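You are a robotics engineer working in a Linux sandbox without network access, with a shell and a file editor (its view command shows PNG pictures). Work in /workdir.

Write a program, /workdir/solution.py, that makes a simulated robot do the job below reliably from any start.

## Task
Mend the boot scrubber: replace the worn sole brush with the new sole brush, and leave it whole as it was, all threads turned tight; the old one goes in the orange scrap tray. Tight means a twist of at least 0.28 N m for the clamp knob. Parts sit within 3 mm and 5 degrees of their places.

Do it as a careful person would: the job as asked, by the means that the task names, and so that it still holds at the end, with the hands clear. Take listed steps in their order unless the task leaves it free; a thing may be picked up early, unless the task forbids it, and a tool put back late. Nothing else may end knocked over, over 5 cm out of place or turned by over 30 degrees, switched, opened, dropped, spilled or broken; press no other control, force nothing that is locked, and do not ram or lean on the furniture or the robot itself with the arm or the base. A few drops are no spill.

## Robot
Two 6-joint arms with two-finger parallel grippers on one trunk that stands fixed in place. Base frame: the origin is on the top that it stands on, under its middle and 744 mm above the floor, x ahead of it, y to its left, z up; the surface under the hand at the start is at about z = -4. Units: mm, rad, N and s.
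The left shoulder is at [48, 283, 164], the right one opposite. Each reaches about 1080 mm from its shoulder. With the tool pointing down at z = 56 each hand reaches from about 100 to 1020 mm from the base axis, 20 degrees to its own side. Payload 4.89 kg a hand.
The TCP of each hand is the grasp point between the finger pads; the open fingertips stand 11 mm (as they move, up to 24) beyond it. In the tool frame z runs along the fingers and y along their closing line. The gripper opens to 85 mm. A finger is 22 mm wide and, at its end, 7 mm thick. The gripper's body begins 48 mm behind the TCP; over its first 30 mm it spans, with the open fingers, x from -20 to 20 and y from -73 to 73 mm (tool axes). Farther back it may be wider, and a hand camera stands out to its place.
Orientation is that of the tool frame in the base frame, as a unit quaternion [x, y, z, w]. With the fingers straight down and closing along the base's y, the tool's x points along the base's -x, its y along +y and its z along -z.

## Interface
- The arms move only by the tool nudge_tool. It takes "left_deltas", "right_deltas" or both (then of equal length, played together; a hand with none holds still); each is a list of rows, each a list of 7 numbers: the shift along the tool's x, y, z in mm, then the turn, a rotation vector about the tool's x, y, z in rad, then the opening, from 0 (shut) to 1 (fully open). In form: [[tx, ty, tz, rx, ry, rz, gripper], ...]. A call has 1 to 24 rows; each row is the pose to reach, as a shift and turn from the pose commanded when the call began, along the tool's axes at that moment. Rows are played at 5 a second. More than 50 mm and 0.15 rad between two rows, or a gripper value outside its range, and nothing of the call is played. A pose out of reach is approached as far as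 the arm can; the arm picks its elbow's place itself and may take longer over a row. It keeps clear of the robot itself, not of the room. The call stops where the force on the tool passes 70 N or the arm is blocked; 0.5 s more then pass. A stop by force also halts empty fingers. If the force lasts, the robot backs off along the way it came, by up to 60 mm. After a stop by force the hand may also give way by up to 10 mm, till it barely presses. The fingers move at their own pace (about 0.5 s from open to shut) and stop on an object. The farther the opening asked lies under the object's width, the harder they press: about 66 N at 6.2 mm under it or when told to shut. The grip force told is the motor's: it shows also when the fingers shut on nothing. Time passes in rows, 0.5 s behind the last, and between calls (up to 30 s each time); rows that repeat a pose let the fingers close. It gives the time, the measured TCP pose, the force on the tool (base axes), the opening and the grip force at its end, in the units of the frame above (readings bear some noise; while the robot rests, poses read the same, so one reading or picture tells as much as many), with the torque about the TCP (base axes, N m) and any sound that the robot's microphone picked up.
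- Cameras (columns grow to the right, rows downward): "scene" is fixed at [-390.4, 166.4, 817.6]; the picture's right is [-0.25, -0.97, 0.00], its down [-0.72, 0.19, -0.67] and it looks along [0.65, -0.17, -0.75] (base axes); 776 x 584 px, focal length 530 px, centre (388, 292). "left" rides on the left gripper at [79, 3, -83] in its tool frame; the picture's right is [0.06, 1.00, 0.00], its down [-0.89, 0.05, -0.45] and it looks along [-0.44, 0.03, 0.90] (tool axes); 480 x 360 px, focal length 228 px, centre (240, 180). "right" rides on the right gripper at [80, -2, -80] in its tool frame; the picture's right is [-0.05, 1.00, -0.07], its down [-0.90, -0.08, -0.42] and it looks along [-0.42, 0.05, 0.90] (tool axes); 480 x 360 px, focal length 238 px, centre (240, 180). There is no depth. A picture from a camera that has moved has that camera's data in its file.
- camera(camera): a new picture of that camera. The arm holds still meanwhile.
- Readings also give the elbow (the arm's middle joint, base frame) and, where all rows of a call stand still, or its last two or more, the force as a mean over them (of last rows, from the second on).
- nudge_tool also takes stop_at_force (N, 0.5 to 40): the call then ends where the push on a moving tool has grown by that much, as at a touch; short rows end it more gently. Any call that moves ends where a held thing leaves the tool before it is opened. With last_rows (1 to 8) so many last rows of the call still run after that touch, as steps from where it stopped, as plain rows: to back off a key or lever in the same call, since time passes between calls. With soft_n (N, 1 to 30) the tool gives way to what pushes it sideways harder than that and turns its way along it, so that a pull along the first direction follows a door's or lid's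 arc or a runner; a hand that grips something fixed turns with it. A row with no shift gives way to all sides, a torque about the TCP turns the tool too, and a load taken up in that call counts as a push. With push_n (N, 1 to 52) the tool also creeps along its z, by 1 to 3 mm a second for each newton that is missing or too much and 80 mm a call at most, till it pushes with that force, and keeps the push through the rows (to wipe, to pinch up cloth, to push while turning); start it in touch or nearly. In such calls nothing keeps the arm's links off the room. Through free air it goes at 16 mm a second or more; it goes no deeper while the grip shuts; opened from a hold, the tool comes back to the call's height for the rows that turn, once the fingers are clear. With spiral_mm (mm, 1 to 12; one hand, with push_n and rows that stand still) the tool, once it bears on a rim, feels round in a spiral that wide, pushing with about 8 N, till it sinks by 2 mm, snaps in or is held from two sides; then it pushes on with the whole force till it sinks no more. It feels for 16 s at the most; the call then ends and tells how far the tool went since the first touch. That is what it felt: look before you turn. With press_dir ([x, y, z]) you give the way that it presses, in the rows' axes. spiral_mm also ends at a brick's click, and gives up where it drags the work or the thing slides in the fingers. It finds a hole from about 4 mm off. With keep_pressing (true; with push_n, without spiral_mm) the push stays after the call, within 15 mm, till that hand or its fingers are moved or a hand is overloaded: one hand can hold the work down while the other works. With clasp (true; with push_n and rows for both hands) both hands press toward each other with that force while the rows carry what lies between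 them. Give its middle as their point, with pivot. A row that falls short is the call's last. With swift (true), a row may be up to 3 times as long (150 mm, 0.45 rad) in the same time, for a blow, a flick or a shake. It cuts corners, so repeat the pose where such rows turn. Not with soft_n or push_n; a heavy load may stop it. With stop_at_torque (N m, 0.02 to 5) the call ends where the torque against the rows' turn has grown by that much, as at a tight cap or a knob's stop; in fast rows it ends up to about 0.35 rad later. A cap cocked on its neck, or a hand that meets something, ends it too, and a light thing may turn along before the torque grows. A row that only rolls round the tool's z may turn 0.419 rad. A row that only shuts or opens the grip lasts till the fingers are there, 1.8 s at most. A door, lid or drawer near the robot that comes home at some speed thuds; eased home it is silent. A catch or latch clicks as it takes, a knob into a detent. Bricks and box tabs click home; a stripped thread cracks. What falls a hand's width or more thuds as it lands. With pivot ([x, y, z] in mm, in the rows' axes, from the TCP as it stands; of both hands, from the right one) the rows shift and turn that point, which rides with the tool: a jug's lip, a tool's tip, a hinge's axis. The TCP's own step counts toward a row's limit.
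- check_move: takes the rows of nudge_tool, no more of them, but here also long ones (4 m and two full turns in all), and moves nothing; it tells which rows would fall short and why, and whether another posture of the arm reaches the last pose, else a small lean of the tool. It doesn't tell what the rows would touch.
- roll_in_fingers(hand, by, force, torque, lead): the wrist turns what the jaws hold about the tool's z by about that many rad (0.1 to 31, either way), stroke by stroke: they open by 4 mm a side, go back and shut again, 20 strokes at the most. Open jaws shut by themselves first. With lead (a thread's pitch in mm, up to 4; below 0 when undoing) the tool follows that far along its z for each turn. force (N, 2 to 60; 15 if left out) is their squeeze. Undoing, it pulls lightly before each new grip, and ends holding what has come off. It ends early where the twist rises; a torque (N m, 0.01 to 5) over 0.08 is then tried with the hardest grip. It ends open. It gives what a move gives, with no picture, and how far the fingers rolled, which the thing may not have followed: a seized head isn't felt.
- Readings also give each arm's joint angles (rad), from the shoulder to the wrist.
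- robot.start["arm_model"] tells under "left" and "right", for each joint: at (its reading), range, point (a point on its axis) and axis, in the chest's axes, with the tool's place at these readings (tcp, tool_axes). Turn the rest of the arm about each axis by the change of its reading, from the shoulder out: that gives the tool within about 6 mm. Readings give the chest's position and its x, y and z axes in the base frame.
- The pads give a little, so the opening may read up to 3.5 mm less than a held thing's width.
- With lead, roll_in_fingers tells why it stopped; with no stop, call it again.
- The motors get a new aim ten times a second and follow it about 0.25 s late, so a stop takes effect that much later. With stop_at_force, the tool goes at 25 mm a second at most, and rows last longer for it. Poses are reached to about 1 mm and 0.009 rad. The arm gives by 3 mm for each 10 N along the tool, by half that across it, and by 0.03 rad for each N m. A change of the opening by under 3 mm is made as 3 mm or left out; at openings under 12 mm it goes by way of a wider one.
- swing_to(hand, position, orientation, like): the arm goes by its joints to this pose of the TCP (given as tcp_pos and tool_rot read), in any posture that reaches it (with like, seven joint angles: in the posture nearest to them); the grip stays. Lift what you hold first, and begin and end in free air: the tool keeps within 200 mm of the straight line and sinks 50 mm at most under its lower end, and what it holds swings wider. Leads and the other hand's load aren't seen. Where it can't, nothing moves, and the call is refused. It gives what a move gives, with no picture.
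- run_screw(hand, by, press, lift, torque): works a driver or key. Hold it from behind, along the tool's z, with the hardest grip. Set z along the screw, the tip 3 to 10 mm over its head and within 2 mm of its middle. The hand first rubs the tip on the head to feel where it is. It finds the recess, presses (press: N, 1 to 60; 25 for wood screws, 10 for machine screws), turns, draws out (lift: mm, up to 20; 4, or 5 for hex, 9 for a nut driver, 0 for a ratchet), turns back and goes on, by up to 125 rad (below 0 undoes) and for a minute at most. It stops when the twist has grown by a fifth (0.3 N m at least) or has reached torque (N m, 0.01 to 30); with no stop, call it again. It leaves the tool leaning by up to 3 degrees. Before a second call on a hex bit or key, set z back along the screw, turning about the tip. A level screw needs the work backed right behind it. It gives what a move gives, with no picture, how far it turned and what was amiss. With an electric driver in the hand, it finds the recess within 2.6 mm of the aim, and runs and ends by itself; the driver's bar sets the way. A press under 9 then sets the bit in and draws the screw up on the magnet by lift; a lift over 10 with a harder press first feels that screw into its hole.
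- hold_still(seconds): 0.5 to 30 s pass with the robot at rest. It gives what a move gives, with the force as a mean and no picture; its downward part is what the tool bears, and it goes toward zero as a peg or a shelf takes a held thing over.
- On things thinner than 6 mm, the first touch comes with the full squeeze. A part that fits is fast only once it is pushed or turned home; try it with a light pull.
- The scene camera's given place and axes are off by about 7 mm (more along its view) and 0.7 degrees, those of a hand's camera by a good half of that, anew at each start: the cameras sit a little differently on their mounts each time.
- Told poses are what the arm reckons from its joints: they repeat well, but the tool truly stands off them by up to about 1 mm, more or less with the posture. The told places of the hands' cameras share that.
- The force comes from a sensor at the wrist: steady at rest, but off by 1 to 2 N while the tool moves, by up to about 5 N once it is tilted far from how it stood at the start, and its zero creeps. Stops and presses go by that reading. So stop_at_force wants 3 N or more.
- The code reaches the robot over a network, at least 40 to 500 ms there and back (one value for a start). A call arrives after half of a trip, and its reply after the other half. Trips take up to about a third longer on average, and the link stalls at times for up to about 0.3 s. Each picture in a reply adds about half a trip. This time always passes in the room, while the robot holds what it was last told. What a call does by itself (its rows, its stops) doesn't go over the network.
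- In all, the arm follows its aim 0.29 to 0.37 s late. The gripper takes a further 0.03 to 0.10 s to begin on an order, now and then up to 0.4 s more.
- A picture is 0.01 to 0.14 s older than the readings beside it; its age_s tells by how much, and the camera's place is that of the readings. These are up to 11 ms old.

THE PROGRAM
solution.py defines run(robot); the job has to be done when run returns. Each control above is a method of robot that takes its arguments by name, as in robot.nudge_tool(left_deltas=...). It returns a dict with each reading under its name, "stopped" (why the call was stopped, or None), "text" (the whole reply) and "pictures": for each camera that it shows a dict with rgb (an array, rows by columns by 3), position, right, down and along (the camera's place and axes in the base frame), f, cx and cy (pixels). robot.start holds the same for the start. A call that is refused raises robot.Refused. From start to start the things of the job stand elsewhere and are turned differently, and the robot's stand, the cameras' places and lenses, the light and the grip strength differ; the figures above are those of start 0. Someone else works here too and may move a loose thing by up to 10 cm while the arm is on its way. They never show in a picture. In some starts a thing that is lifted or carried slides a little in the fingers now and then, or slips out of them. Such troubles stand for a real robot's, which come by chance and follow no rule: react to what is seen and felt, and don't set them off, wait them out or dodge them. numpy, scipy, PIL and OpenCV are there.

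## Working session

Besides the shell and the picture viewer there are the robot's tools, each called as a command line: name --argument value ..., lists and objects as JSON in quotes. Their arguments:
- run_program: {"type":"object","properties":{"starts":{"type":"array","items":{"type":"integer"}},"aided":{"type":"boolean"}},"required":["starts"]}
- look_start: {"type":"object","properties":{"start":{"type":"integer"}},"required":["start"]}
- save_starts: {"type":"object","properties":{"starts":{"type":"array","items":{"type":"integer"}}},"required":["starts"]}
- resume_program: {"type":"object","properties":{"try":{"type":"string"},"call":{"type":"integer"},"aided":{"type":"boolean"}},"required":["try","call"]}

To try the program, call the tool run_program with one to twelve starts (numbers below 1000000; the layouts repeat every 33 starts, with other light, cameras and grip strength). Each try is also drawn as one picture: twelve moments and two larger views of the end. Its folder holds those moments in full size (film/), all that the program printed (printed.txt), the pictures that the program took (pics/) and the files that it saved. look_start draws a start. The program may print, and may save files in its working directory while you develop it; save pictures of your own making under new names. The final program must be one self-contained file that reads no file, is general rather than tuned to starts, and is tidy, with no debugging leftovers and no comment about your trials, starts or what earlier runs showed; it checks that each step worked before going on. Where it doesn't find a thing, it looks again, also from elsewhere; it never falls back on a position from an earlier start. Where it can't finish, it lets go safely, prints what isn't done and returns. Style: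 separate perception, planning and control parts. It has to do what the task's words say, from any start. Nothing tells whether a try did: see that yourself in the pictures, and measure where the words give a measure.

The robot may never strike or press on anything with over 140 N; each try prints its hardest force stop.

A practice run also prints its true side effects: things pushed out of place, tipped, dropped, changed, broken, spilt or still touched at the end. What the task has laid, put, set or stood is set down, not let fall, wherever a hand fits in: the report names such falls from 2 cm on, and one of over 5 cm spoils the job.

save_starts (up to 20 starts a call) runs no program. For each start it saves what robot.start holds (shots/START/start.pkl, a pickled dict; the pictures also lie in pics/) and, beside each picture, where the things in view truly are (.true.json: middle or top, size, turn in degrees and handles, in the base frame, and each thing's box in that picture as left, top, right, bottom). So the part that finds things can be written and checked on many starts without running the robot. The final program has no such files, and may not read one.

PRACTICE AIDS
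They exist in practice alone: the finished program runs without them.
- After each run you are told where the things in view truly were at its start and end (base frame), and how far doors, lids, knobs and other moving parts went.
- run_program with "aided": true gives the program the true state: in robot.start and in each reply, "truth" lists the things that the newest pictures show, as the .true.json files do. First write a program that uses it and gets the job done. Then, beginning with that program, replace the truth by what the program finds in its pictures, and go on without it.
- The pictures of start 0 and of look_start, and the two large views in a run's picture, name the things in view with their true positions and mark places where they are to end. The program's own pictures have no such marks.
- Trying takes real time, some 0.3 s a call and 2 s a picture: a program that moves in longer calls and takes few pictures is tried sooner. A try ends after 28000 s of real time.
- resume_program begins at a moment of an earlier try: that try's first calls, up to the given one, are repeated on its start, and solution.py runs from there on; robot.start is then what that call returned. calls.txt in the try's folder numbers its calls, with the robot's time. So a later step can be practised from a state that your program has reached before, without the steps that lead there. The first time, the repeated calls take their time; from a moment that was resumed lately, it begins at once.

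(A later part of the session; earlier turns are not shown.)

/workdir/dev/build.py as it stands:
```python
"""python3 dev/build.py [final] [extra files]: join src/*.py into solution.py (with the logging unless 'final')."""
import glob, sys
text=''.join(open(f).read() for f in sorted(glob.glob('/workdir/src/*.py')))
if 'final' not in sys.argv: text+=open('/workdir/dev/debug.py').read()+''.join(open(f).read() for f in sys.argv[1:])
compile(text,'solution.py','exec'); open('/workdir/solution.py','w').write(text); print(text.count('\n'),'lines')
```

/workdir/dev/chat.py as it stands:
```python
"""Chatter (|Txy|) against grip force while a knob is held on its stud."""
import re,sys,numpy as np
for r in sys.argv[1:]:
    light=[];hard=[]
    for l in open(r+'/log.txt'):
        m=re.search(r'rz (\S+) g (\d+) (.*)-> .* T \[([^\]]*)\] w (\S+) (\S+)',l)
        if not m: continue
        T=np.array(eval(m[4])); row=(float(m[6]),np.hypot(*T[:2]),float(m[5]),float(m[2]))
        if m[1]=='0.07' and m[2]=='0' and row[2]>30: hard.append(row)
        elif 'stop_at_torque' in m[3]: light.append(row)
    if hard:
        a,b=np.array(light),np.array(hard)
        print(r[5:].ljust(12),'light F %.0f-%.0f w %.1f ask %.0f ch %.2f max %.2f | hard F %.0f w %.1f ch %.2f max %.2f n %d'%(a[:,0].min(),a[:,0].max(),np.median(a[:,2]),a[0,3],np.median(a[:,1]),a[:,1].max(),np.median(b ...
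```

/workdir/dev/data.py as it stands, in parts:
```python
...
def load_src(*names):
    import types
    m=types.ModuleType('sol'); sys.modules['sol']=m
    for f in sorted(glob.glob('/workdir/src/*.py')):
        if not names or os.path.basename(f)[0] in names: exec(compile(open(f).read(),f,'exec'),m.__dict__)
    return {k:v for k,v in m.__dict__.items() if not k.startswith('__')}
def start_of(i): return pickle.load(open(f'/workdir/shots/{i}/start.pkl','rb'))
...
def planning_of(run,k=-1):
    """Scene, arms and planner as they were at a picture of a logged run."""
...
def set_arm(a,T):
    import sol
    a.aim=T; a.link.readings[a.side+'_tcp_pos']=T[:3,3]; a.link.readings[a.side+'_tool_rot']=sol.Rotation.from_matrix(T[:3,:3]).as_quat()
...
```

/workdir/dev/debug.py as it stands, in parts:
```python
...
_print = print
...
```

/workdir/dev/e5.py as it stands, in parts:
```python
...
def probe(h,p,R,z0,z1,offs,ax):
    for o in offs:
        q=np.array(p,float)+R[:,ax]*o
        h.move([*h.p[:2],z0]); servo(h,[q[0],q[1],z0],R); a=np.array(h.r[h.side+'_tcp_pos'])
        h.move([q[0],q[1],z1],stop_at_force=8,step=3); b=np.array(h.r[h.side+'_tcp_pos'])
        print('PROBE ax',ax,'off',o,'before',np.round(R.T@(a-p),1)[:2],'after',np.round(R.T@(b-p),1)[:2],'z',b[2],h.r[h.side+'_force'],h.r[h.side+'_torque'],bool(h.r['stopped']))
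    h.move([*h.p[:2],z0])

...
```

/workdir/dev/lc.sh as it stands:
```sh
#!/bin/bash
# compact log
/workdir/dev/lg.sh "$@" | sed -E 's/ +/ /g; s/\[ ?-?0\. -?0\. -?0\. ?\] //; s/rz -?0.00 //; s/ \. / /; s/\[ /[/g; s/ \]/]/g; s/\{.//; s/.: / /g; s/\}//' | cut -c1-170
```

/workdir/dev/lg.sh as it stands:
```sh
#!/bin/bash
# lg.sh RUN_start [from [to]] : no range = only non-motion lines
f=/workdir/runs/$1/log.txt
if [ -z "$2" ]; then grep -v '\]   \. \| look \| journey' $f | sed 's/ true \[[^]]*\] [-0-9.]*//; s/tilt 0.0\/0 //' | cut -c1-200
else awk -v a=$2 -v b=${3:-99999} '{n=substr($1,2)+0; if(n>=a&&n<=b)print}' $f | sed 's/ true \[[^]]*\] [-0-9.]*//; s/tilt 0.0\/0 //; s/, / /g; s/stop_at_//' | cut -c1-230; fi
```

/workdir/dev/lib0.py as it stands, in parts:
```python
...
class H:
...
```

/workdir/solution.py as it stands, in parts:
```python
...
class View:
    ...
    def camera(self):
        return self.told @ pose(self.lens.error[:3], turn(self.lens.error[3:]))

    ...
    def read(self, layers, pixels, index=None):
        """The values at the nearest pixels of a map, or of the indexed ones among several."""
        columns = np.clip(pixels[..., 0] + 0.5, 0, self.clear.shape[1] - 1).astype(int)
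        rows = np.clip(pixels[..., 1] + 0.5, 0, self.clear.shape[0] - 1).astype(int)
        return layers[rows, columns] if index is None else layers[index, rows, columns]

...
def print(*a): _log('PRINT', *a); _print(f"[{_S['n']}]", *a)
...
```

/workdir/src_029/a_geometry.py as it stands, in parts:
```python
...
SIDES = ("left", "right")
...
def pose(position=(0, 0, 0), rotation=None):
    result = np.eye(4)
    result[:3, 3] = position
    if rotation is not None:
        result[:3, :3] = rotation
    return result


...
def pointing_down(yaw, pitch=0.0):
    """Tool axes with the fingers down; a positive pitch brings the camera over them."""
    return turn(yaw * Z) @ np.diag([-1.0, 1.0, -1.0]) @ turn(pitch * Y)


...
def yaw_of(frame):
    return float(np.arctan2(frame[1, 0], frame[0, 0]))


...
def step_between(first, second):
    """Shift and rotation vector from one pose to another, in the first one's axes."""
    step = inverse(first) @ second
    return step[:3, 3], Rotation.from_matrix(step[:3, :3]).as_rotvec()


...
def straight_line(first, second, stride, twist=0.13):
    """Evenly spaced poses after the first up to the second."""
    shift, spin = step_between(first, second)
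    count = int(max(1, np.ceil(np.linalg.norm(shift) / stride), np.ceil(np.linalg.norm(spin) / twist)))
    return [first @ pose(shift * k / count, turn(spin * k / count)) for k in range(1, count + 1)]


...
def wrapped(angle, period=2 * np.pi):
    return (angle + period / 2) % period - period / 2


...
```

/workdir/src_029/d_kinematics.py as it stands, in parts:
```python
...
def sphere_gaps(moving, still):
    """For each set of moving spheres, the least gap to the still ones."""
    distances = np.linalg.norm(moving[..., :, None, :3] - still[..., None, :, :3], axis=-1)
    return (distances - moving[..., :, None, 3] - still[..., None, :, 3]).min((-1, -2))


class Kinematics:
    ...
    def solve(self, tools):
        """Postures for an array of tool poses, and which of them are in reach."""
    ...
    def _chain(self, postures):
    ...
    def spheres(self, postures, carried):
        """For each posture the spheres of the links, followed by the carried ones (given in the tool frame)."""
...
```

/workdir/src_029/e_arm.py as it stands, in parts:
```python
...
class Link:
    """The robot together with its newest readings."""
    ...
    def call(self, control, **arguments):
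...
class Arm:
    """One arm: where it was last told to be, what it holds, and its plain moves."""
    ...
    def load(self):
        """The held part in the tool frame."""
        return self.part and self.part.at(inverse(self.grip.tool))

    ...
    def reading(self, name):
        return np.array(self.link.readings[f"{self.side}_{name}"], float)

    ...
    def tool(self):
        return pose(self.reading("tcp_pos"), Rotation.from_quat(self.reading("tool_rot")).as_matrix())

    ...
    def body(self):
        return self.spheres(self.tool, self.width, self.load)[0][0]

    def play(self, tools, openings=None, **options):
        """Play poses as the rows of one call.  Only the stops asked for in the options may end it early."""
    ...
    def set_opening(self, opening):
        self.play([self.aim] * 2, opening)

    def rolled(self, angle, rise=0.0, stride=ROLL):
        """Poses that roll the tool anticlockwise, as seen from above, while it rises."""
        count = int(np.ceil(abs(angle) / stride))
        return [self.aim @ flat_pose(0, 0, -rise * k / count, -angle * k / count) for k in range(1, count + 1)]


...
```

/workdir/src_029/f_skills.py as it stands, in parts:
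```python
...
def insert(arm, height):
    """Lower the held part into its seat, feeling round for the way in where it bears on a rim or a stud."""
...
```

```bash
cd /workdir && cat dev/x_torque.py dev/lib0.py; sed -n 350,356p runs/029_start23/calls.txt | cut -c1-200
```

```text
def _run(robot):
    st=robot.start; 
    link=Link(robot)
    if 'arm_model' not in link.readings: _print('no arm model', list(st)); return
    arm=Arm(link,'right'); arm.opening=36.
    def kyaw():
        tr=link.call('camera',camera='right').get('truth') or []
        k=min((t for t in tr if 'knob' in t['name']),key=lambda t:np.linalg.norm(t['centre']-arm.tool[:3,3]),default=None); b=[t['yaw'] for t in tr if 'base' in t['name']]
        return k and k['yaw'], b
    def sample(n=6):
        T=[];L=[];txt=''
        for _ in range(n):
            r=link.call('hold_still',seconds=0.5); T.append(r['right_torque'][2]); L.append(wrapped(yaw_of(arm.tool)-yaw_of(arm.aim)))
        return 'T %.2f sd %.2f lag %.4f sd %.4f grip %.0f'%(np.mean(T),np.std(T),np.mean(L),np.std(L),r['right_grip_force'])
    _print(link.call('hold_still',seconds=1)['text'][:900]); _print(arm.reading('tool_rot').tolist())
    _print('at stop',sample(),kyaw())
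    arm.set_opening(48); _print('open',sample(3),kyaw())
    arm.play(arm.rolled(2.5))
    for g in (38,36,0):
        arm.set_opening(48); arm.set_opening(g); _print(g,sample(),kyaw())
        for k in range(2 if g else 16):
            r=arm.play(arm.rolled(-0.1)); _print('  ',r['right_torque'][2],sample(),kyaw(),[l for l in r['text'].split('\n') if 'ound' in l or 'crack' in l])
    arm.set_opening(48); _print('open',sample(3),kyaw())
import numpy as np, pickle, json
from scipy.spatial.transform import Rotation as Rot
def down(yaw, pitch=0.0):
    return Rot.from_euler('z', yaw).as_matrix() @ np.diag([-1.,1,-1]) @ Rot.from_euler('y', pitch).as_matrix()
class H:
    def __init__(s, robot, side):
        s.robot=robot; s.side=side; s.r=robot.start; s.sync(); s.g=min(1,s.r[side+'_width']/85)
        if s.r[side+'_grip_force']>5: s.g=0
    def sync(s):
        s.p=np.array(s.r[s.side+'_tcp_pos'],float); s.R=Rot.from_quat(s.r[s.side+'_tool_rot']).as_matrix()
    def show(s,tag=''):
        r=s.r;k=s.side
        e=Rot.from_matrix(Rot.from_quat(r[k+'_tool_rot']).as_matrix()@s.R.T).as_rotvec()
        print(tag,k,'t',r['t'],'pos',r[k+'_tcp_pos'],'err',np.round(np.array(r[k+'_tcp_pos'])-s.p,1),np.round(e,3),'F',r[k+'_force'],'T',r[k+'_torque'],'w',r[k+'_width'],r[k+'_grip_force'],(r['stopped'] or '')[:60])
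    def move(s,p=None,R=None,g=None,step=40,astep=0.14,hold=0,**kw):
        p=s.p if p is None else np.array(p,float); R=s.R if R is None else R
        if g is not None: s.g=g
        while True:
            d=s.R.T@(p-s.p); w=Rot.from_matrix(s.R.T@R).as_rotvec()
            n=int(max(1,np.ceil(np.linalg.norm(d)/step),np.ceil(np.linalg.norm(w)/astep)))
            m=min(n,24-hold)
            rows=[[*(d*i/n),*(w*i/n),s.g] for i in range(1,m+1)]
            rows+= [rows[-1]]*hold
            s.r=s.robot.nudge_tool(**{s.side+'_deltas':[[float(x) for x in r] for r in rows]},**kw)
            s.p=s.p+s.R@d*m/n; s.R=s.R@Rot.from_rotvec(w*m/n).as_matrix()
            s.show()
            if s.r['stopped'] or 'push_n' in kw or 'soft_n' in kw:
                print(extra(s.r)); s.sync(); return s.r
            if np.linalg.norm(np.array(s.r[s.side+'_tcp_pos'])-s.p)>8: print(extra(s.r)); raise RuntimeError('short')
            if m==n: return s.r
    def check(s,p,R):
        d=s.R.T@(np.array(p)-s.p); w=Rot.from_matrix(s.R.T@R).as_rotvec()
        r=s.robot.check_move(**{s.side+'_deltas':[[*map(float,d),*map(float,w),s.g]]}); print('CHECK',p,{k:v for k,v in r.items() if k!='truth'}); return r
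    def look(s,cam=None):
        r=s.robot.camera(camera=cam or s.side); return r
def extra(r):
    return [l for l in r['text'].split('\n') if not l.startswith(('left_','right_','chest','t:')) and 'joints allow' not in l and 'changed by as much' not in l]
def things(r):
    t=r['truth']
    return t['things'] if isinstance(t,dict) and 'things' in t else t
def aim(h,target,dist,yaw,pitch):
    R=down(yaw,pitch); c=np.array([80,0,-81.]); a=np.array([-0.3,0,0.954])
    h.move(np.array(target)-R@(c+a*dist),R)
def tr(r,*names):
    for t in things(r):
        if any(n in t['name'] for n in names): print('    TRUE',t['name'],t.get('centre'),t['yaw'],t.get('tilt'),t.get('foot_top_z'))
def roll(h,**kw):
    h.r=h.robot.roll_in_fingers(hand=h.side,**kw); h.show('roll'); print(extra(h.r)); h.sync()
    h.g=0 if h.r[h.side+'_grip_force']>3 else h.r[h.side+'_width']/85
350 881.3 s nudge_tool
351 886.2 s nudge_tool
352 891.7 s nudge_tool
353 893.6 s nudge_tool
354 897.6 s nudge_tool
355 898.7 s nudge_tool
356 899.9 s nudge_tool
```

```bash
cd /workdir && dev/lc.sh 029_start30 36 45; echo; dev/lc.sh 029_start24 91 102
```

```text
[36 116s] l 17 [0. 0. -4.1] rz 0.68 g 35 -> [271.2 -117.2 142.6] F [0.07 -0.16 -0.25] T [0.0 0.04 -0.02] w 39.3 18.3 
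[37 117s] l 2 [0. 0. -4.] g 35 force 4 -> [271.3 -117.3 146.4] F [0.1 -0.2 -0.5] T [0.05 0.0 0.0] w 39.3 18.3 
[38 118s] l 2 g 0 -> [271.3 -117.3 146.3] F [-0.05 -0.31 -0.43] T [0.04 -0.05 0.0] w 39.3 31.4 
[39 120s] l 4 [0. 0. -15.1] g 0 force 25.5 -> [271.2 -117.4 161.4] F [-1.2 -0.3 -0.1] T [0.05 -0.17 -0.01] w 39.3 31.6 
[40 121s] l 2 [-0. 0. -34.9] g 0 -> [271.2 -117.5 196.2] F [-0.1 -0.1 -0.5] T [0.0 -0.03 -0.02] w 39.3 31.3 
[41 121s] look left
[41 121s] held knob err [0.2 0.4 1.8] yaw 5.4 tilt 0.2/0 
[41 121s] journey left [250. -275. 69.5] [[1] [2 79 2] [2 45 3]] 0.5s
[42 125s] r 18 [493.3 107.5 0.] rz 2.00 g 85 -> [226.1 -671.2 402.8] F [0.1 0.2 -0.1] T [-0.01 0.04 0.01] w 85.2 0.1 right hand out of reach approached as far as the arm 
[42 125s] PRINT Trying agai the right arm did not get where it was sent (out of reach).
[43 126s] l 10 [0.1 0.2 -50.] g 0 force 30 -> [271.1 -117.5 196.0] F [-0.4 0.2 -0.7] T [-0.03 -0.07 -0.01] w 39.3 31.2 left hand out of reach approached as far as the arm
[43 126s] PRINT Trying agai the left arm did not get where it was sent (out of reach).
[44 127s] l 11 [0.1 0.2 -50.] g 0 force 30 -> [271.1 -117.4 197.2] F [-0.3 0.4 -0.8] T [-0.06 -0.06 -0.03] w 39.3 31.1 left hand out of reach approached as far as the arm
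[44 127s] PRINT Trying agai the left arm did not get where it was sent (out of reach).
[45 128s] l 10 [0.1 0.2 -50.] g 0 force 30 -> [271.1 -117.4 197.1] F [-0.1 0.3 -0.7] T [-0.04 -0.03 -0.02] w 39.3 31.0 left hand out of reach approached as far as the arm
[45 128s] PRINT Trying agai the left arm did not get where it was sent (out of reach).

[91 245s] look left
[91 245s] assembly None base err [-0.4 0.1 0.5] yaw 0.4 len 275.0 sup 0.99 120
[91 245s] track True side brush err [-0. 0.2 -0.1] yaw 0.6 sup 1.00 73
[92 248s] l 4 [-0.8 -1.2 105.4] rz -0.02 g 49 -> [213.8 -113.6 126.8] F [0.2 -0.5 1.1] T [0.07 0.04 0.01] w 49.2 0.1 
[93 249s] l 1 [-0.9 0.1 -0.1] g 49 -> [215.0 -113.4 127.1] F [-0.2 -0.2 0.4] T [0.02 -0.02 -0.01] w 49.2 0.1 
[94 250s] l 1 [0.3 -0.2 0.2] g 49 -> [214.9 -113.2 126.9] F [0.3 0.1 0.2] T [-0.04 0.05 0.0] w 49.2 0.1 
[95 251s] l 4 [-0. -0. 19.4] g 49 force 7 -> [215.1 -113.9 107.4] F [-0.1 -0.1 0.9] T [0.0 -0.01 0.01] w 49.2 0.2 
[96 252s] l 2 g 0 -> [215.1 -113.8 107.4] F [0.11 -0.06 0.94] T [0.06 0.19 0.0] w 36.3 48.6 
[97 257s] l 20 [0. 0. -96.9] g 0 force 30.5 -> [214.6 -113.5 204.2] F [0.1 -0.5 -1.9] T [0.04 0.02 0.0] w 36.3 49.1 
[98 258s] l 1 [0. -0. -28.1] g 0 -> [215.5 -113.5 232.9] F [-0.2 0.0 -2.7] T [-0.03 -0.04 0.0] w 36.3 48.6 
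[99 258s] look left
[99 258s] held side brush err [0.6 0. 0.2] yaw -0.2 tilt 0.4/0 
[99 258s] journey left [150. -241.8 204.6] [[1] [2 65 2] [2 25 2]] 0.8s
[100 261s] r 9 [282.4 -110.3 -200.] rz 1.00 g 44 -> [304.5 -617.9 482.3] F [-0.2 1.9 -0.4] T [-0.26 0.0 0.0] w 44.4 0.1 right hand out of reach approached as far as the a
[100 261s] PRINT Trying agai the right arm did not get where it was sent (out of reach).
[101 262s] l 5 [0. -0.1 -20.] g 0 force 30 -> [215.3 -113.5 232.6] F [0.1 0.2 -2.7] T [-0.06 0.0 -0.02] w 36.3 49.2 left hand out of reach approached as far as the arm ca
[101 262s] PRINT Trying agai the left arm did not get where it was sent (out of reach).
[102 263s] l 5 [0. -0.1 -20.] g 0 force 30 -> [215.3 -113.5 232.6] F [-0.3 0.1 -2.6] T [-0.04 -0.05 -0.01] w 36.3 48.9 left hand out of reach approached as far as the arm
[102 263s] PRINT Trying agai the left arm did not get where it was sent (out of reach).
```

```bash
cd /workdir && cat > /tmp/p.py <<'EOF'
exec(open('/workdir/dev/lib0.py').read()) if False else None
EOF
cat dev/lib0.py > solution.py && cat >> solution.py <<'EOF'
def run(robot):
    print(robot.start['text'])
    L,R=H(robot,'left'),H(robot,'right')
    for h,d in ((L,(0,0,50)),(L,(0,0,-10)),(L,(30,0,0)),(L,(0,30,0)),(R,(0,0,50)),(R,(-50,0,0)),(R,(50,0,0)),(R,(0,-50,0))):
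        r=robot.check_move(**{h.side+'_deltas':[[*map(float,h.R.T@d),0,0,0,h.g]]}); print(h.side,d,r['text'][:400])
    robot.camera(camera='scene')
EOF
```

```text
(no output)
```

resume_program --try "runs/029_start30" --call 42

```text
start 30: the program ran to its end; ended at 127 s after 9 calls; force stops 0; side effects: bs knob1 is still touched; picture: runs/030_start30/film.png
truly, at the start (base frame, mm): scrubber base middle [251.0, -14.0, 55.0], turned -79.0 degrees; new sole brush middle [405.0, -286.0, 10.0], turned -52.0 degrees; scraper frame middle [251.0, -14.0, 34.0], turned -79.0 degrees; side brush middle [234.0, 72.0, 60.0], turned -79.0 degrees; side brush middle [268.0, -100.0, 60.0], turned 101.0 degrees; clamp knob middle [230.0, 90.0, 114.0], turned 114.0 degrees; clamp knob middle [272.0, -118.0, 115.0], turned -179.0 degrees; worn sole brush middle [251.0, -14.0, 22.0], turned -79.0 degrees; scrubber leaflet middle [577.0, -11.0, 122.0], turned -77.0 degrees; scrap tray middle [292.0, 221.0, 8.0], turned -88.0 degrees
truly, at the end (base frame, mm): scrubber base middle [251.0, -14.0, 55.0], turned -79.0 degrees; new sole brush middle [405.0, -286.0, 10.0], turned -52.0 degrees; scraper frame middle [251.0, -14.0, 34.0], turned -79.0 degrees; side brush middle [234.0, 72.0, 60.0], turned -79.0 degrees; side brush middle [268.0, -100.0, 60.0], turned 101.0 degrees; clamp knob middle [271.0, -118.0, 178.0], turned 40.0 degrees; scrubber leaflet middle [577.0, -11.0, 122.0], turned -77.0 degrees; scrap tray middle [292.0, 221.0, 8.0], turned -88.0 degrees
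t: 125.3
left_tcp_pos: [271.2, -117.5, 196.2]
left_tool_rot: [0.795, -0.606, 0.0, 0.002]
left_force: [0.0, 0.4, -0.5]
left_torque: [-0.05, -0.02, -0.02]
left_width: 39.3
left_grip_force: 31.3
left_joint angles: [0.96, 0.225, 0.0, 1.71, 1.937, 1.566, 2.8]
left_elbow: [109.0, 338.1, 577.9]
right_tcp_pos: [226.2, -671.3, 402.7]
right_tool_rot: [0.099, 0.995, 0.001, -0.002]
right_force: [0.1, 0.2, -0.1]
right_torque: [-0.01, 0.04, 0.01]
right_width: 85.2
right_grip_force: 0.1
right_joint angles: [-1.443, -0.504, 0.0, 1.792, 1.285, 1.576, -1.244]
right_elbow: [40.9, -216.0, 536.0]
right hand out of reach, approached as far as the arm can: row 11 (row 11: the arm would meet the other arm; short by 28.0 mm and 0.087 rad)
right joints allow a turn about the tool's z of: [4.189, -1.745]
chest position: [0.0, 0.1, 164.1]
chest axes: [[1.0, -0.0001, 0.0], [0.0001, 1.0, 0.0], [0.0, 0.0, 1.0]]
left (0, 0, 50) left hand would fall short: row 1 (row 1: the arm would meet the other arm; short by 50.0 mm and 0.0 rad; no clear posture reaches the last pose from here; it does with the tool turned by [-0.122, -0.227, 0.0] rad about the base axes)
left (0, 0, -10) every row is in reach
left (30, 0, 0) every row is in reach
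left (0, 30, 0) every row is in reach
right (0, 0, 50) every row is in reach
right (-50, 0, 0) right hand would fall short: row 1 (row 1: the arm would meet the other arm; short by 50.0 mm and 0.0 rad; no clear posture reaches the last pose from here; it does with the tool turned by [0.052, 0.262, 0.0] rad about the base axes)
right (50, 0, 0) every row is in reach
right (0, -50, 0) every row is in reach
```

```bash
cd /workdir && cat > dev/t24.py <<'EOF'
import sys; sys.path.insert(0,'/workdir/dev')
from data import *
globals().update(load_src()); np.set_printoptions(precision=1,suppress=True,linewidth=200)
sc,arms,pl=planning_of('029_start30',-1)
def st(a,p,q): set_arm(a,pose(p,Rotation.from_quat(q).as_matrix()))
st(arms[0],[271.2, -117.5, 196.2],[0.795, -0.606, 0.0, 0.002]); st(arms[1],[226.2, -671.3, 402.7],[0.099, 0.995, 0.001, -0.002])
A,B=(a.body() for a in arms)
D=np.linalg.norm(A[:,None,:3]-B[None,:,:3],axis=-1)-A[:,None,3]-B[None,:,3]
i,j=np.unravel_index(D.argmin(),D.shape); print(D.min(),i,j,A[i],B[j])
for a in arms: print(a.kinematics.solve(a.tool)[0],a.kinematics._chain(a.kinematics.solve(a.tool)[0])[1], a.kinematics.base)
print(start_of(30)['arm_model']['left'])
EOF
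python3 dev/t24.py
```

```text
38.08160090279094 34 17 [ 271.8 -116.7  458.2   43. ] [ 182.7 -197.1  536.    62. ]
[[-1.   0.2  1.7  0.   0.  -2.8]] [[114.5 342.1 578.2]] [ 59.9 420.1 164. ]
[[-1.4 -0.5  1.8 -0.  -0.  -1.2]] [[  33.9 -216.1  536. ]] [  59.9 -419.9  164. ]
{'at': [0.19827, 0.02967, 0.00017, 1.5804, 1.61024, 1.57045, 0.19897], 'range': [[-2.96706, 2.96706], [-1.65806, 1.95477], [0.0, 0.0], [0.03491, 2.86234], [-1.15192, 4.76475], [-2.96706, 2.96706], [-3.05433, 3.05433]], 'point': [[60.0, 420.0, 0.0], [32.8, 284.7, 0.0], [32.8, 284.7, 0.0], [71.0, 410.6, 424.8], [455.0, 333.5, 409.5], [430.0, 209.0, 409.5], [528.0, 189.2, 309.5]], 'axis': [[0.0, 0.0, -1.0], [0.1971, 0.9804, 0.0], [0.0, 0.0, 0.0], [0.1971, 0.9804, 0.0], [-0.1971, -0.9804, 0.0], [0.9804, -0.1971, 0.0002], [-0.0001, 0.0005, 1.0]], 'slides': [False, False, False, False, False, False, False], 'tcp': [528.1, 189.1, 167.4], 'tool_axes': [[-1.0, -0.0007, -0.0001], [-0.0007, 1.0, -0.0005], [0.0001, -0.0005, -1.0]]}
```

```bash
cd /workdir && ls runs/030_start30/pics/
```

```text
067_scene.json
067_scene.png
```

```bash
cd /workdir && cat > dev/x_probe.py <<'EOF'

def _run(robot):
    import re
    link=Link(robot); arms=[Arm(link,s) for s in SIDES]; rng=np.random.default_rng(int(arms[0].tool[0,3]*10)); out=[]
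    def body(a,T): return a.spheres(T,85.)
    def rand(a):
        while True:
            r=rng.uniform(260,650); b=a.kinematics.sign*rng.uniform(-1.5,2.0)
            T=pose(np.append(a.kinematics.base[:2]+r*np.array([np.cos(b),np.sin(b)]),rng.uniform(60,600)),pointing_down(rng.uniform(-3,3),rng.choice([0,0,0.25,-0.15,0.5])))
            if a.kinematics.solve(T)[1][0] and T[0,3]>100 or a.kinematics.solve(T)[1][0] and abs(T[1,3])>500: return T
    def row(a,T): return [*map(float,np.concatenate(step_between(a.tool,T))),1.0]
    n=0
    while n<130:
        a,b=arms[::rng.choice([1,-1])]; A,B=rand(a),rand(b)
        pa=[a.tool]+straight_line(a.tool,A,20); pb=[b.tool]+straight_line(b.tool,B,4,0.02)
        sa,ra=body(a,pa); sb,rb=body(b,pb)
        if not ra.all() or sphere_gaps(sa,sb[0]).min()<70: continue
        g=sphere_gaps(sb,sa[-1])
        if g.min()>0: continue
        k=np.argmax(g<=0); j=np.argmax(g<=85)
        if not rb[:k+1].all() or j<1: continue
        idx=np.unique(np.linspace(j,k,22).astype(int)); n+=1
        try: r=robot.check_move(**{a.side+'_deltas':[row(a,A)]*(1+len(idx)),b.side+'_deltas':[row(b,b.tool)]+[row(b,pb[i]) for i in idx]})
        except robot.Refused as e: continue
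        out.append((a.side,A,[pb[i] for i in idx],r['text']))
    _pk.dump(out,open('probe.pkl','wb')); _print(len(out)); [_print(o[3][:300]) for o in out[:3]]
EOF
python3 dev/build.py dev/x_probe.py
```

```text
1994 lines
```

run_program --starts '[0,1,2,3]' --aided true

```text
start 0: the program ran to its end; ended at 211 s after 130 calls; force stops 0; side effects: none; picture: runs/031_start0/film.png
truly, at the start (base frame, mm): scrubber base middle [255.0, 18.0, 63.0], turned -58.0 degrees; new sole brush middle [147.0, -257.0, 17.0], turned 77.0 degrees; scraper frame middle [255.0, 18.0, 42.0], turned -58.0 degrees; side brush middle [207.0, 97.0, 70.0], turned -58.0 degrees; side brush middle [304.0, -61.0, 70.0], turned 122.0 degrees; clamp knob middle [197.0, 113.0, 127.0], turned -128.0 degrees; clamp knob middle [314.0, -77.0, 125.0], turned -58.0 degrees; worn sole brush middle [255.0, 18.0, 30.0], turned -58.0 degrees; orange scrap tray top [3.0, 194.0, 0.0], turned -61.0 degrees; scrubber leaflet middle [476.0, 67.0, 123.0], turned -58.0 degrees
truly, at the end (base frame, mm): scrubber base middle [255.0, 18.0, 63.0], turned -58.0 degrees; new sole brush middle [147.0, -257.0, 17.0], turned 77.0 degrees; scraper frame middle [255.0, 18.0, 42.0], turned -58.0 degrees; side brush middle [207.0, 97.0, 70.0], turned -58.0 degrees; side brush middle [304.0, -61.0, 70.0], turned 122.0 degrees; clamp knob middle [197.0, 113.0, 127.0], turned -128.0 degrees; clamp knob middle [314.0, -77.0, 125.0], turned -58.0 degrees; worn sole brush middle [255.0, 18.0, 30.0], turned -58.0 degrees; orange scrap tray top [3.0, 194.0, 0.0], turned -61.0 degrees; scrubber leaflet middle [476.0, 67.0, 123.0], turned -58.0 degrees
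130
left hand would fall short: row 15, 16, 17, 18, 19, 20, 21, 22, 23 (row 15: the arm would meet the other arm; short by 6.0 mm and 0.0 rad; another posture of the arm reaches the last pose)
left hand would fall short: row 14, 15, 16, 17, 18, 19, 20, 21, 22, 23 (row 14: the arm would meet the other arm; short by 6.0 mm and 0.017 rad; another posture of the arm reaches the last pose)
every row is in reach

start 1: the program ran to its end; ended at 166 s after 130 calls; force stops 0; side effects: none; picture: runs/031_start1/film.png
truly, at the start (base frame, mm): scrubber base middle [283.0, -62.0, 63.0], turned -105.0 degrees; new sole brush middle [320.0, -336.0, 17.0], turned -8.0 degrees; scraper frame middle [283.0, -62.0, 42.0], turned -105.0 degrees; side brush middle [306.0, 27.0, 69.0], turned -105.0 degrees; side brush middle [260.0, -150.0, 69.0], turned 75.0 degrees; clamp knob middle [311.0, 45.0, 125.0], turned 71.0 degrees; clamp knob middle [255.0, -169.0, 125.0], turned 100.0 degrees; worn sole brush middle [283.0, -62.0, 30.0], turned -105.0 degrees; orange scrap tray top [468.0, 198.0, 0.0], turned -92.0 degrees; scrubber leaflet middle [617.0, -165.0, 135.0], turned -94.0 degrees; scrap tray middle [468.0, 198.0, 13.0], turned -92.0 degrees
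truly, at the end (base frame, mm): scrubber base middle [283.0, -62.0, 63.0], turned -105.0 degrees; new sole brush middle [320.0, -336.0, 17.0], turned -8.0 degrees; scraper frame middle [283.0, -62.0, 42.0], turned -105.0 degrees; side brush middle [306.0, 27.0, 69.0], turned -105.0 degrees; side brush middle [260.0, -150.0, 69.0], turned 75.0 degrees; clamp knob middle [311.0, 45.0, 125.0], turned 71.0 degrees; clamp knob middle [255.0, -169.0, 125.0], turned 100.0 degrees; worn sole brush middle [283.0, -62.0, 30.0], turned -105.0 degrees; orange scrap tray top [468.0, 198.0, 0.0], turned -92.0 degrees; scrubber leaflet middle [617.0, -165.0, 135.0], turned -94.0 degrees; scrap tray middle [468.0, 198.0, 13.0], turned -92.0 degrees
130
left hand would fall short: row 12, 13, 14, 15, 16, 17, 18 (row 12: the arm would meet the other arm; short by 3.0 mm and 0.017 rad; another posture of the arm reaches the last pose)
left hand would fall short: row 23 (row 23: the arm would meet the other arm; short by 5.0 mm and 0.017 rad; another posture of the arm reaches the last pose)
every row is in reach

start 2: the program ran to its end; ended at 164 s after 130 calls; force stops 0; side effects: none; picture: runs/031_start2/film.png
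truly, at the start (base frame, mm): scrubber base middle [252.0, -19.0, 58.0], turned -79.0 degrees; new sole brush middle [362.0, -215.0, 17.0], turned -161.0 degrees; scraper frame middle [252.0, -19.0, 39.0], turned -79.0 degrees; side brush middle [237.0, 61.0, 64.0], turned -79.0 degrees; side brush middle [268.0, -99.0, 64.0], turned 101.0 degrees; clamp knob middle [233.0, 78.0, 113.0], turned -79.0 degrees; clamp knob middle [271.0, -116.0, 113.0], turned -79.0 degrees; worn sole brush middle [252.0, -19.0, 29.0], turned -79.0 degrees; scrubber leaflet middle [528.0, -5.0, 139.0], turned -73.0 degrees
truly, at the end (base frame, mm): scrubber base middle [252.0, -19.0, 58.0], turned -79.0 degrees; new sole brush middle [362.0, -215.0, 17.0], turned -161.0 degrees; scraper frame middle [252.0, -19.0, 39.0], turned -79.0 degrees; side brush middle [237.0, 61.0, 64.0], turned -79.0 degrees; side brush middle [268.0, -99.0, 64.0], turned 101.0 degrees; clamp knob middle [233.0, 78.0, 113.0], turned -79.0 degrees; clamp knob middle [271.0, -116.0, 113.0], turned -79.0 degrees; worn sole brush middle [252.0, -19.0, 29.0], turned -79.0 degrees; scrubber leaflet middle [528.0, -5.0, 139.0], turned -73.0 degrees
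130
every row is in reach
every row is in reach
left hand would fall short: row 23 (row 23: the arm would meet the other arm; short by 7.0 mm and 0.017 rad; another posture of the arm reaches the last pose)

start 3: the program ran to its end; ended at 214 s after 130 calls; force stops 0; side effects: none; picture: runs/031_start3/film.png
truly, at the start (base frame, mm): scrubber base middle [155.0, -44.0, 58.0], turned -101.0 degrees; new sole brush middle [12.0, -265.0, 12.0], turned -22.0 degrees; scraper frame middle [155.0, -44.0, 37.0], turned -101.0 degrees; side brush middle [172.0, 46.0, 64.0], turned -101.0 degrees; side brush middle [137.0, -135.0, 64.0], turned 79.0 degrees; clamp knob middle [176.0, 64.0, 121.0], turned -48.0 degrees; clamp knob middle [134.0, -153.0, 122.0], turned -94.0 degrees; worn sole brush middle [155.0, -44.0, 25.0], turned -101.0 degrees; orange scrap tray top [300.0, 190.0, -5.0], turned -113.0 degrees; scrubber leaflet middle [422.0, -252.0, 119.0], turned -118.0 degrees; scrap tray middle [300.0, 190.0, 8.0], turned -113.0 degrees
truly, at the end (base frame, mm): scrubber base middle [155.0, -44.0, 58.0], turned -101.0 degrees; new sole brush middle [12.0, -265.0, 12.0], turned -22.0 degrees; scraper frame middle [155.0, -44.0, 37.0], turned -101.0 degrees; side brush middle [172.0, 46.0, 64.0], turned -101.0 degrees; side brush middle [137.0, -135.0, 64.0], turned 79.0 degrees; clamp knob middle [176.0, 64.0, 121.0], turned -48.0 degrees; clamp knob middle [134.0, -153.0, 122.0], turned -94.0 degrees; worn sole brush middle [155.0, -44.0, 25.0], turned -101.0 degrees; orange scrap tray top [300.0, 190.0, -5.0], turned -113.0 degrees; scrubber leaflet middle [422.0, -252.0, 119.0], turned -118.0 degrees; scrap tray middle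 [300.0, 190.0, 8.0], turned -113.0 degrees
130
left hand would fall short: row 21, 22, 23 (row 21: the arm would meet the other arm; short by 4.0 mm and 0.0 rad; another posture of the arm reaches the last pose)
every row is in reach
right hand would fall short: row 23 (row 23: the arm would meet the other arm; short by 12.0 mm and 0.017 rad; another posture of the arm reaches the last pose)
```

```bash
cd /workdir && cat > dev/t25.py <<'EOF'
import sys; sys.path.insert(0,'/workdir/dev')
from data import *
import types
globals().update(load_src()); np.set_printoptions(precision=0,suppress=True,linewidth=200)
link=Link(types.SimpleNamespace(start=start_of(0))); arms={s:Arm(link,s) for s in SIDES}
names=['col']*3+['sho']*3+['upp']*9+['elb']*3+['for']*10+['wr1']*3+['wr2']*3+['wr3']*4+['fin']*28+['bod']*3+['cam']*3
res={}; free=0; S=[]
for r in range(4):
    for side,A,B,txt in pickle.load(open(f'/workdir/runs/031_start{r}/probe.pkl','rb')):
        o='left' if side=='right' else 'right'; m=re.search(o+r' hand would fall short: .*?\(row (\d+): the arm would meet the other arm',txt)
        if not m or side+' hand' in txt: free+=1; continue
        k=int(m[1])-2; a=arms[side].spheres(A,85.)[0][0]; b=arms[o].spheres(B[max(k-1,0)],85.)[0][0]
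        D=np.linalg.norm(a[:,None,:3]-b[None,:,:3],axis=-1)-a[:,None,3]-b[None,:,3]; i,j=np.unravel_index(D.argmin(),D.shape)
        res.setdefault(tuple(sorted((names[i],names[j]))),[]).append(D.min()); S.append((D.min(),i,j,k))
print(free)
for k,v in sorted(res.items(),key=lambda x:-max(x[1])): print(k,len(v),np.percentile(v,[0,50,90,100]))
print([(int(d),int(i),int(j),k) for d,i,j,k in sorted(S)[::-1][:20]])
EOF
python3 dev/t25.py
```

```text
299
('fin', 'upp') 11 [ 4. 23. 49. 60.]
('elb', 'fin') 36 [10. 31. 43. 49.]
('elb', 'wr3') 20 [12. 34. 44. 48.]
('elb', 'wr2') 34 [ 5. 24. 33. 47.]
('cam', 'elb') 26 [ 2. 24. 36. 42.]
('bod', 'elb') 4 [29. 34. 40. 42.]
('cam', 'upp') 18 [ 4. 25. 37. 42.]
('upp', 'wr3') 5 [11. 13. 34. 36.]
('fin', 'sho') 3 [10. 22. 31. 33.]
('fin', 'for') 1 [26. 26. 26. 26.]
('upp', 'wr2') 4 [ 3.  5. 19. 25.]
('fin', 'wr1') 6 [ 5. 10. 21. 23.]
('wr2', 'wr3') 8 [ 2.  4. 18. 21.]
('bod', 'wr2') 8 [ 8. 12. 17. 19.]
('bod', 'wr3') 5 [ 3. 14. 18. 18.]
('wr1', 'wr2') 4 [ 7. 14. 16. 17.]
('cam', 'wr2') 1 [13. 13. 13. 13.]
('fin', 'wr2') 6 [ 3.  6. 11. 13.]
('wr2', 'wr2') 1 [12. 12. 12. 12.]
('bod', 'cam') 1 [11. 11. 11. 11.]
('cam', 'wr3') 1 [9. 9. 9. 9.]
('for', 'wr3') 1 [9. 9. 9. 9.]
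('fin', 'wr3') 15 [1. 4. 6. 8.]
('cam', 'wr1') 1 [3. 3. 3. 3.]
('wr3', 'wr3') 1 [2. 2. 2. 2.]
[(60, 64, 9, 20), (49, 50, 13, 6), (49, 17, 64, 10), (47, 17, 34, 10), (47, 17, 64, 10), (47, 37, 17, 9), (46, 31, 17, 21), (44, 62, 17, 11), (44, 40, 12, 13), (43, 34, 17, 5), (42, 17, 64, 10), (42, 62, 17, 13), (42, 71, 17, 9), (41, 17, 67, 12), (41, 12, 50, 13), (41, 71, 13, 13), (41, 13, 70, 12), (41, 50, 17, 13), (40, 64, 17, 12), (40, 62, 17, 12)]
```

```bash
cd /workdir
cat > dev/x_torque.py <<'EOF'

def _run(robot):
    link=Link(robot); side=max(SIDES,key=lambda s:link.readings[s+'_grip_force'])
    link.readings.setdefault('arm_model',_pk.load(open('/workdir/shots/0/start.pkl','rb'))['arm_model'] if 'arm_model' not in link.readings else None)
    arm=Arm(link,side); w=arm.width; arm.opening=w-4.5
    def kyaw():
        tr=link.call('camera',camera=side).get('truth') or []
        k=min((t for t in tr if 'knob' in t['name']),key=lambda t:np.linalg.norm(t['centre']-arm.tool[:3,3]),default=None); b=[t['yaw'] for t in tr if 'base' in t['name']]
        return k and k['yaw'], b
    arm.set_opening(w+8); _print('open',kyaw())
    arm.play(arm.rolled(1.3))
    for g,n in ((w-2.5,10),(w-4.5,6)):
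        arm.set_opening(w+8); arm.set_opening(g); _print('grip',g,arm.width,arm.reading('grip_force'))
        for k in range(n):
            r=arm.play(arm.rolled(-0.07)); lag=wrapped(yaw_of(arm.tool)-yaw_of(arm.aim)); _print('  ',r[side+'_torque'],r[side+'_force'],r[side+'_grip_force'],'lag %.3f'%lag,kyaw(),link.readings[side+'_torque'][2])
    arm.set_opening(w+8); _print('open',kyaw())
EOF
python3 dev/build.py dev/x_torque.py
```

```text
1984 lines
```

resume_program --try "runs/029_start23" --call 353 --aided true

```text
start 23: the program ran to its end; ended at 931 s after 41 calls; force stops 0; side effects: the hand isn't clear of bs knob1; picture: runs/032_start23/film.png
truly, at the start (base frame, mm): scrubber base middle [213.0, -28.0, 56.0], turned -63.0 degrees; new sole brush middle [258.0, -285.0, 16.0], turned 20.0 degrees; scraper frame middle [213.0, -28.0, 37.0], turned -63.0 degrees; side brush middle [177.0, 44.0, 61.0], turned -63.0 degrees; side brush middle [249.0, -100.0, 61.0], turned 117.0 degrees; clamp knob middle [169.0, 58.0, 112.0], turned 54.0 degrees; clamp knob middle [257.0, -115.0, 111.0], turned 80.0 degrees; worn sole brush middle [213.0, -28.0, 27.0], turned -63.0 degrees; orange scrap tray top [369.0, 260.0, 1.0], turned -66.0 degrees; scrubber leaflet middle [491.0, -112.0, 122.0], turned -81.0 degrees; scrap tray middle [369.0, 260.0, 15.0], turned -66.0 degrees
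truly, at the end (base frame, mm): scrubber base middle [239.0, -16.0, 56.0], turned -84.0 degrees; new sole brush middle [239.0, -17.0, 27.0], turned -84.0 degrees; scraper frame middle [239.0, -16.0, 37.0], turned -84.0 degrees; side brush middle [230.0, 64.0, 61.0], turned -84.0 degrees; side brush middle [247.0, -96.0, 61.0], turned 96.0 degrees; clamp knob middle [249.0, -113.0, 109.0], turned -111.0 degrees; worn sole brush middle [369.0, 260.0, 20.0], turned -155.0 degrees; orange scrap tray top [369.0, 260.0, 1.0], turned -66.0 degrees; scrubber leaflet middle [551.0, -103.0, 122.0], turned -87.0 degrees; scrap tray middle [369.0, 260.0, 15.0], turned -66.0 degrees
open (-60.0, [-64.0])
grip 33.1 35.6 32.5
   [-0.55, -0.31, -0.15] [-1.0, -0.4, 1.2] 32.5 lag 0.072 (-64.0, [-64.0]) -0.15
   [-0.31, -0.35, -0.22] [-0.8, -0.3, -0.1] 32.2 lag 0.075 (-68.0, [-64.0]) -0.22
   [0.17, 0.26, 0.42] [1.6, 0.3, 0.6] 32.2 lag 0.078 (-71.0, [-64.0]) 0.42
   [-0.38, -0.19, 0.13] [-0.8, -1.0, 0.7] 31.9 lag 0.082 (-75.0, [-64.0]) 0.13
   [0.72, 0.19, 0.57] [0.5, -1.8, -0.2] 31.4 lag 0.082 (-78.0, [-64.0]) 0.57
   [-0.2, 0.02, 0.63] [-0.5, -3.2, -0.3] 30.4 lag 0.088 (-80.0, [-64.0]) 0.63
   [0.31, 0.2, 0.6] [0.3, -3.9, 0.5] 19.3 lag 0.088 (-81.0, [-65.0]) 0.6
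   [0.1, 0.03, 0.65] [0.8, -4.5, -0.2] 19.2 lag 0.094 (-81.0, [-65.0]) 0.65
   [0.24, -0.25, 0.75] [-0.2, -3.8, 0.2] 19.6 lag 0.093 (-84.0, [-65.0]) 0.75
   [0.01, 0.07, 0.87] [-0.4, -4.3, -0.4] 21.2 lag 0.099 (-87.0, [-65.0]) 0.87
grip 31.1 35.3 52.9
   [-1.06, 0.84, 0.53] [-3.3, -2.1, 5.6] 52.3 lag 0.092 (-90.0, [-67.0]) 0.53
   [0.86, -0.66, 0.76] [-2.5, -2.6, 0.0] 53.7 lag 0.093 (-93.0, [-69.0]) 0.76
   [1.26, -0.96, 0.26] [-0.7, -1.3, -3.7] 53.5 lag 0.079 (-98.0, [-73.0]) 0.26
   [-0.93, 1.22, 0.33] [-0.3, 0.0, 2.1] 53.3 lag 0.077 (-102.0, [-77.0]) 0.33
   [-0.27, 0.44, 0.34] [0.8, 3.0, 0.3] 53.2 lag 0.082 (-106.0, [-80.0]) 0.34
   [-0.69, 1.31, 0.3] [0.2, 0.5, 2.2] 53.4 lag 0.074 (-111.0, [-84.0]) 0.3
open (-111.0, [-84.0])
```

```bash
cd /workdir && cat > dev/moved.py <<'EOF'
"""When did base, leaflet or tray truly move?"""
import sys,pickle,numpy as np
for r in sys.argv[1:]:
    last={}; out=[]
    for rec in pickle.load(open(r+'/views.pkl','rb')):
        for t in rec['truth']:
            if t['name'] in ('scrubber base','scrubber leaflet','scrap tray') and 'centre' in t:
                v=np.array([*t['centre'][:2],t['yaw']]); p=last.get(t['name'])
                if p is not None and np.abs(v-p[0]).max()>=2: out.append('%s %d-%d %s'%(t['name'].split()[1],p[1],rec['n'],(v-p[0]).astype(int).tolist()))
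                last[t['name']]=(v,rec['n'])
    print(r[5:],'; '.join(out))
EOF
python3 dev/moved.py runs/029_* runs/028_*; dev/lc.sh 029_start22 174 186
```

```text
029_start14 base 300-331 [-2, -1, -1]
029_start20 
029_start21 
029_start22 base 177-188 [-4, -7, 2]; base 239-248 [-5, 0, 2]; base 361-391 [-1, -10, -2]
029_start23 leaflet 46-54 [15, 4, 1]; leaflet 123-131 [35, 1, -10]; leaflet 142-144 [4, -1, 2]; leaflet 222-224 [6, 5, 1]; base 286-318 [-3, 0, -1]; base 329-421 [89, -171, 183]; leaflet 329-421 [35, -4, -6]
029_start24 
029_start25 base 269-303 [-4, -3, -2]; base 316-346 [-1, 2, -3]
029_start26 
029_start27 
029_start28 
029_start29 
029_start30 
028_start10 
028_start11 
028_start12 
028_start13 
028_start14 base 142-151 [1, 2, 1]; leaflet 142-151 [2, 0, -1]
028_start15 
028_start16 base 294-325 [-3, -2, -1]
028_start17 base 304-337 [0, 3, 0]; base 347-379 [-5, -9, 0]
028_start18 
028_start19 base 316-344 [-3, 0, 0]
028_start2 
028_start5 
[174 410s] r 4 [24.7 0. -96.9] g 0 -> [270.3 -350.0 124.7] F [0.4 0.7 -0.9] T [-0.12 0.03 0.0] w 49.2 61.4 
[175 410s] look right
[175 410s] held new brush err [1.3 0.1 -1.] yaw 0.1 tilt 0.2/0 
[175 410s] journey right [228.7 -134.3 136.] [[1] [1] [1 67 11]] 0.3s
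[176 415s] r 16 [67.5 208.9 5.5] rz 1.42 g 0 -> [228.7 -135.2 136.5] F [-0.2 -0.2 -0.6] T [-0.02 -0.03 0.0] w 49.2 61.7 
[177 415s] look right
[177 415s] held new brush err [0. -1. -0.] yaw 0.3 tilt 0.2/0 
[177 415s] assembly None base err [0.1 1.5 -0.7] yaw 0.2 len 273.8 sup 0.47 178
[177 415s] track True base err [0.1 1.5 -0.7] yaw 0.2 sup 0.47 178
[178 417s] r 3 [-17.8 0.1 74.8] g 0 -> [228.7 -133.8 59.8] F [-0.4 -0.2 -0.7] T [-0.02 -0.05 0.01] w 49.2 61.2 
[179 418s] r 1 [-0.5 0. 1.9] g 0 force 9.5 -> [229.6 -133.7 57.5] F [-0.3 -0.3 -0.3] T [-0.01 -0.03 0.0] w 49.2 61.4 
[180 421s] r 7 [-3.2 0. 12.6] g 0 force 7.5 -> [229.4 -133.6 50.0] F [-0.2 1.6 -1.9] T [-0.09 -0.02 -0.04] w 49.2 62.1 stopped in row 7 (right hand the force on t
[181 424s] r 2 g 0 push_n 9.5 'spiral_mm 6 -> [228.9 -131.0 41.7] F [-0.71 1.2 5.71] T [0.65 -0.26 0.07] w 49.2 61.6 stopped in row 2 (right hand it sank and be the right
[182 426s] r 7 [-3.7 -0. 13.2] g 0 force 7.5 -> [229.2 -131.0 41.7] F [-0.2 -0.1 0.2] T [0.09 -0.08 -0.05] w 49.2 61.9 stopped in row 3 (right hand the force on t
[183 443s] r 2 g 0 push_n 9.5 'spiral_mm 6 -> [226.0 -135.0 40.6] F [-0.1 -0.21 6.43] T [-0.23 -0.05 0.19] w 49.2 61.2 the right tool went since the first touc [-3.1 -4.0
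[183 443s] PRINT Trying agai the new brush did not go into its place.
[184 448s] r 21 [28.3 -0.2 -101.1] g 0 force 30 -> [226.3 -134.7 144.2] F [-0.1 -0.2 -1.4] T [0.01 -0.01 -0.03] w 49.2 61.5 
[185 450s] r 5 [6.7 -0.1 -24.1] g 0 force 30 -> [226.2 -134.9 169.2] F [-0.2 0.1 -1.7] T [-0.01 -0.03 -0.03] w 49.2 61.3 
[185 450s] journey right [150.2 100. 124.6] [[1] [1] [2 73 5]] 0.2s
[186 452s] l 1 [-0.7 0.1 0.] g 43 -> [-8.4 711.5 400.0] F [0.4 0.5 0.1] T [-0.06 0.04 0.03] w 43.7 0.0 
```

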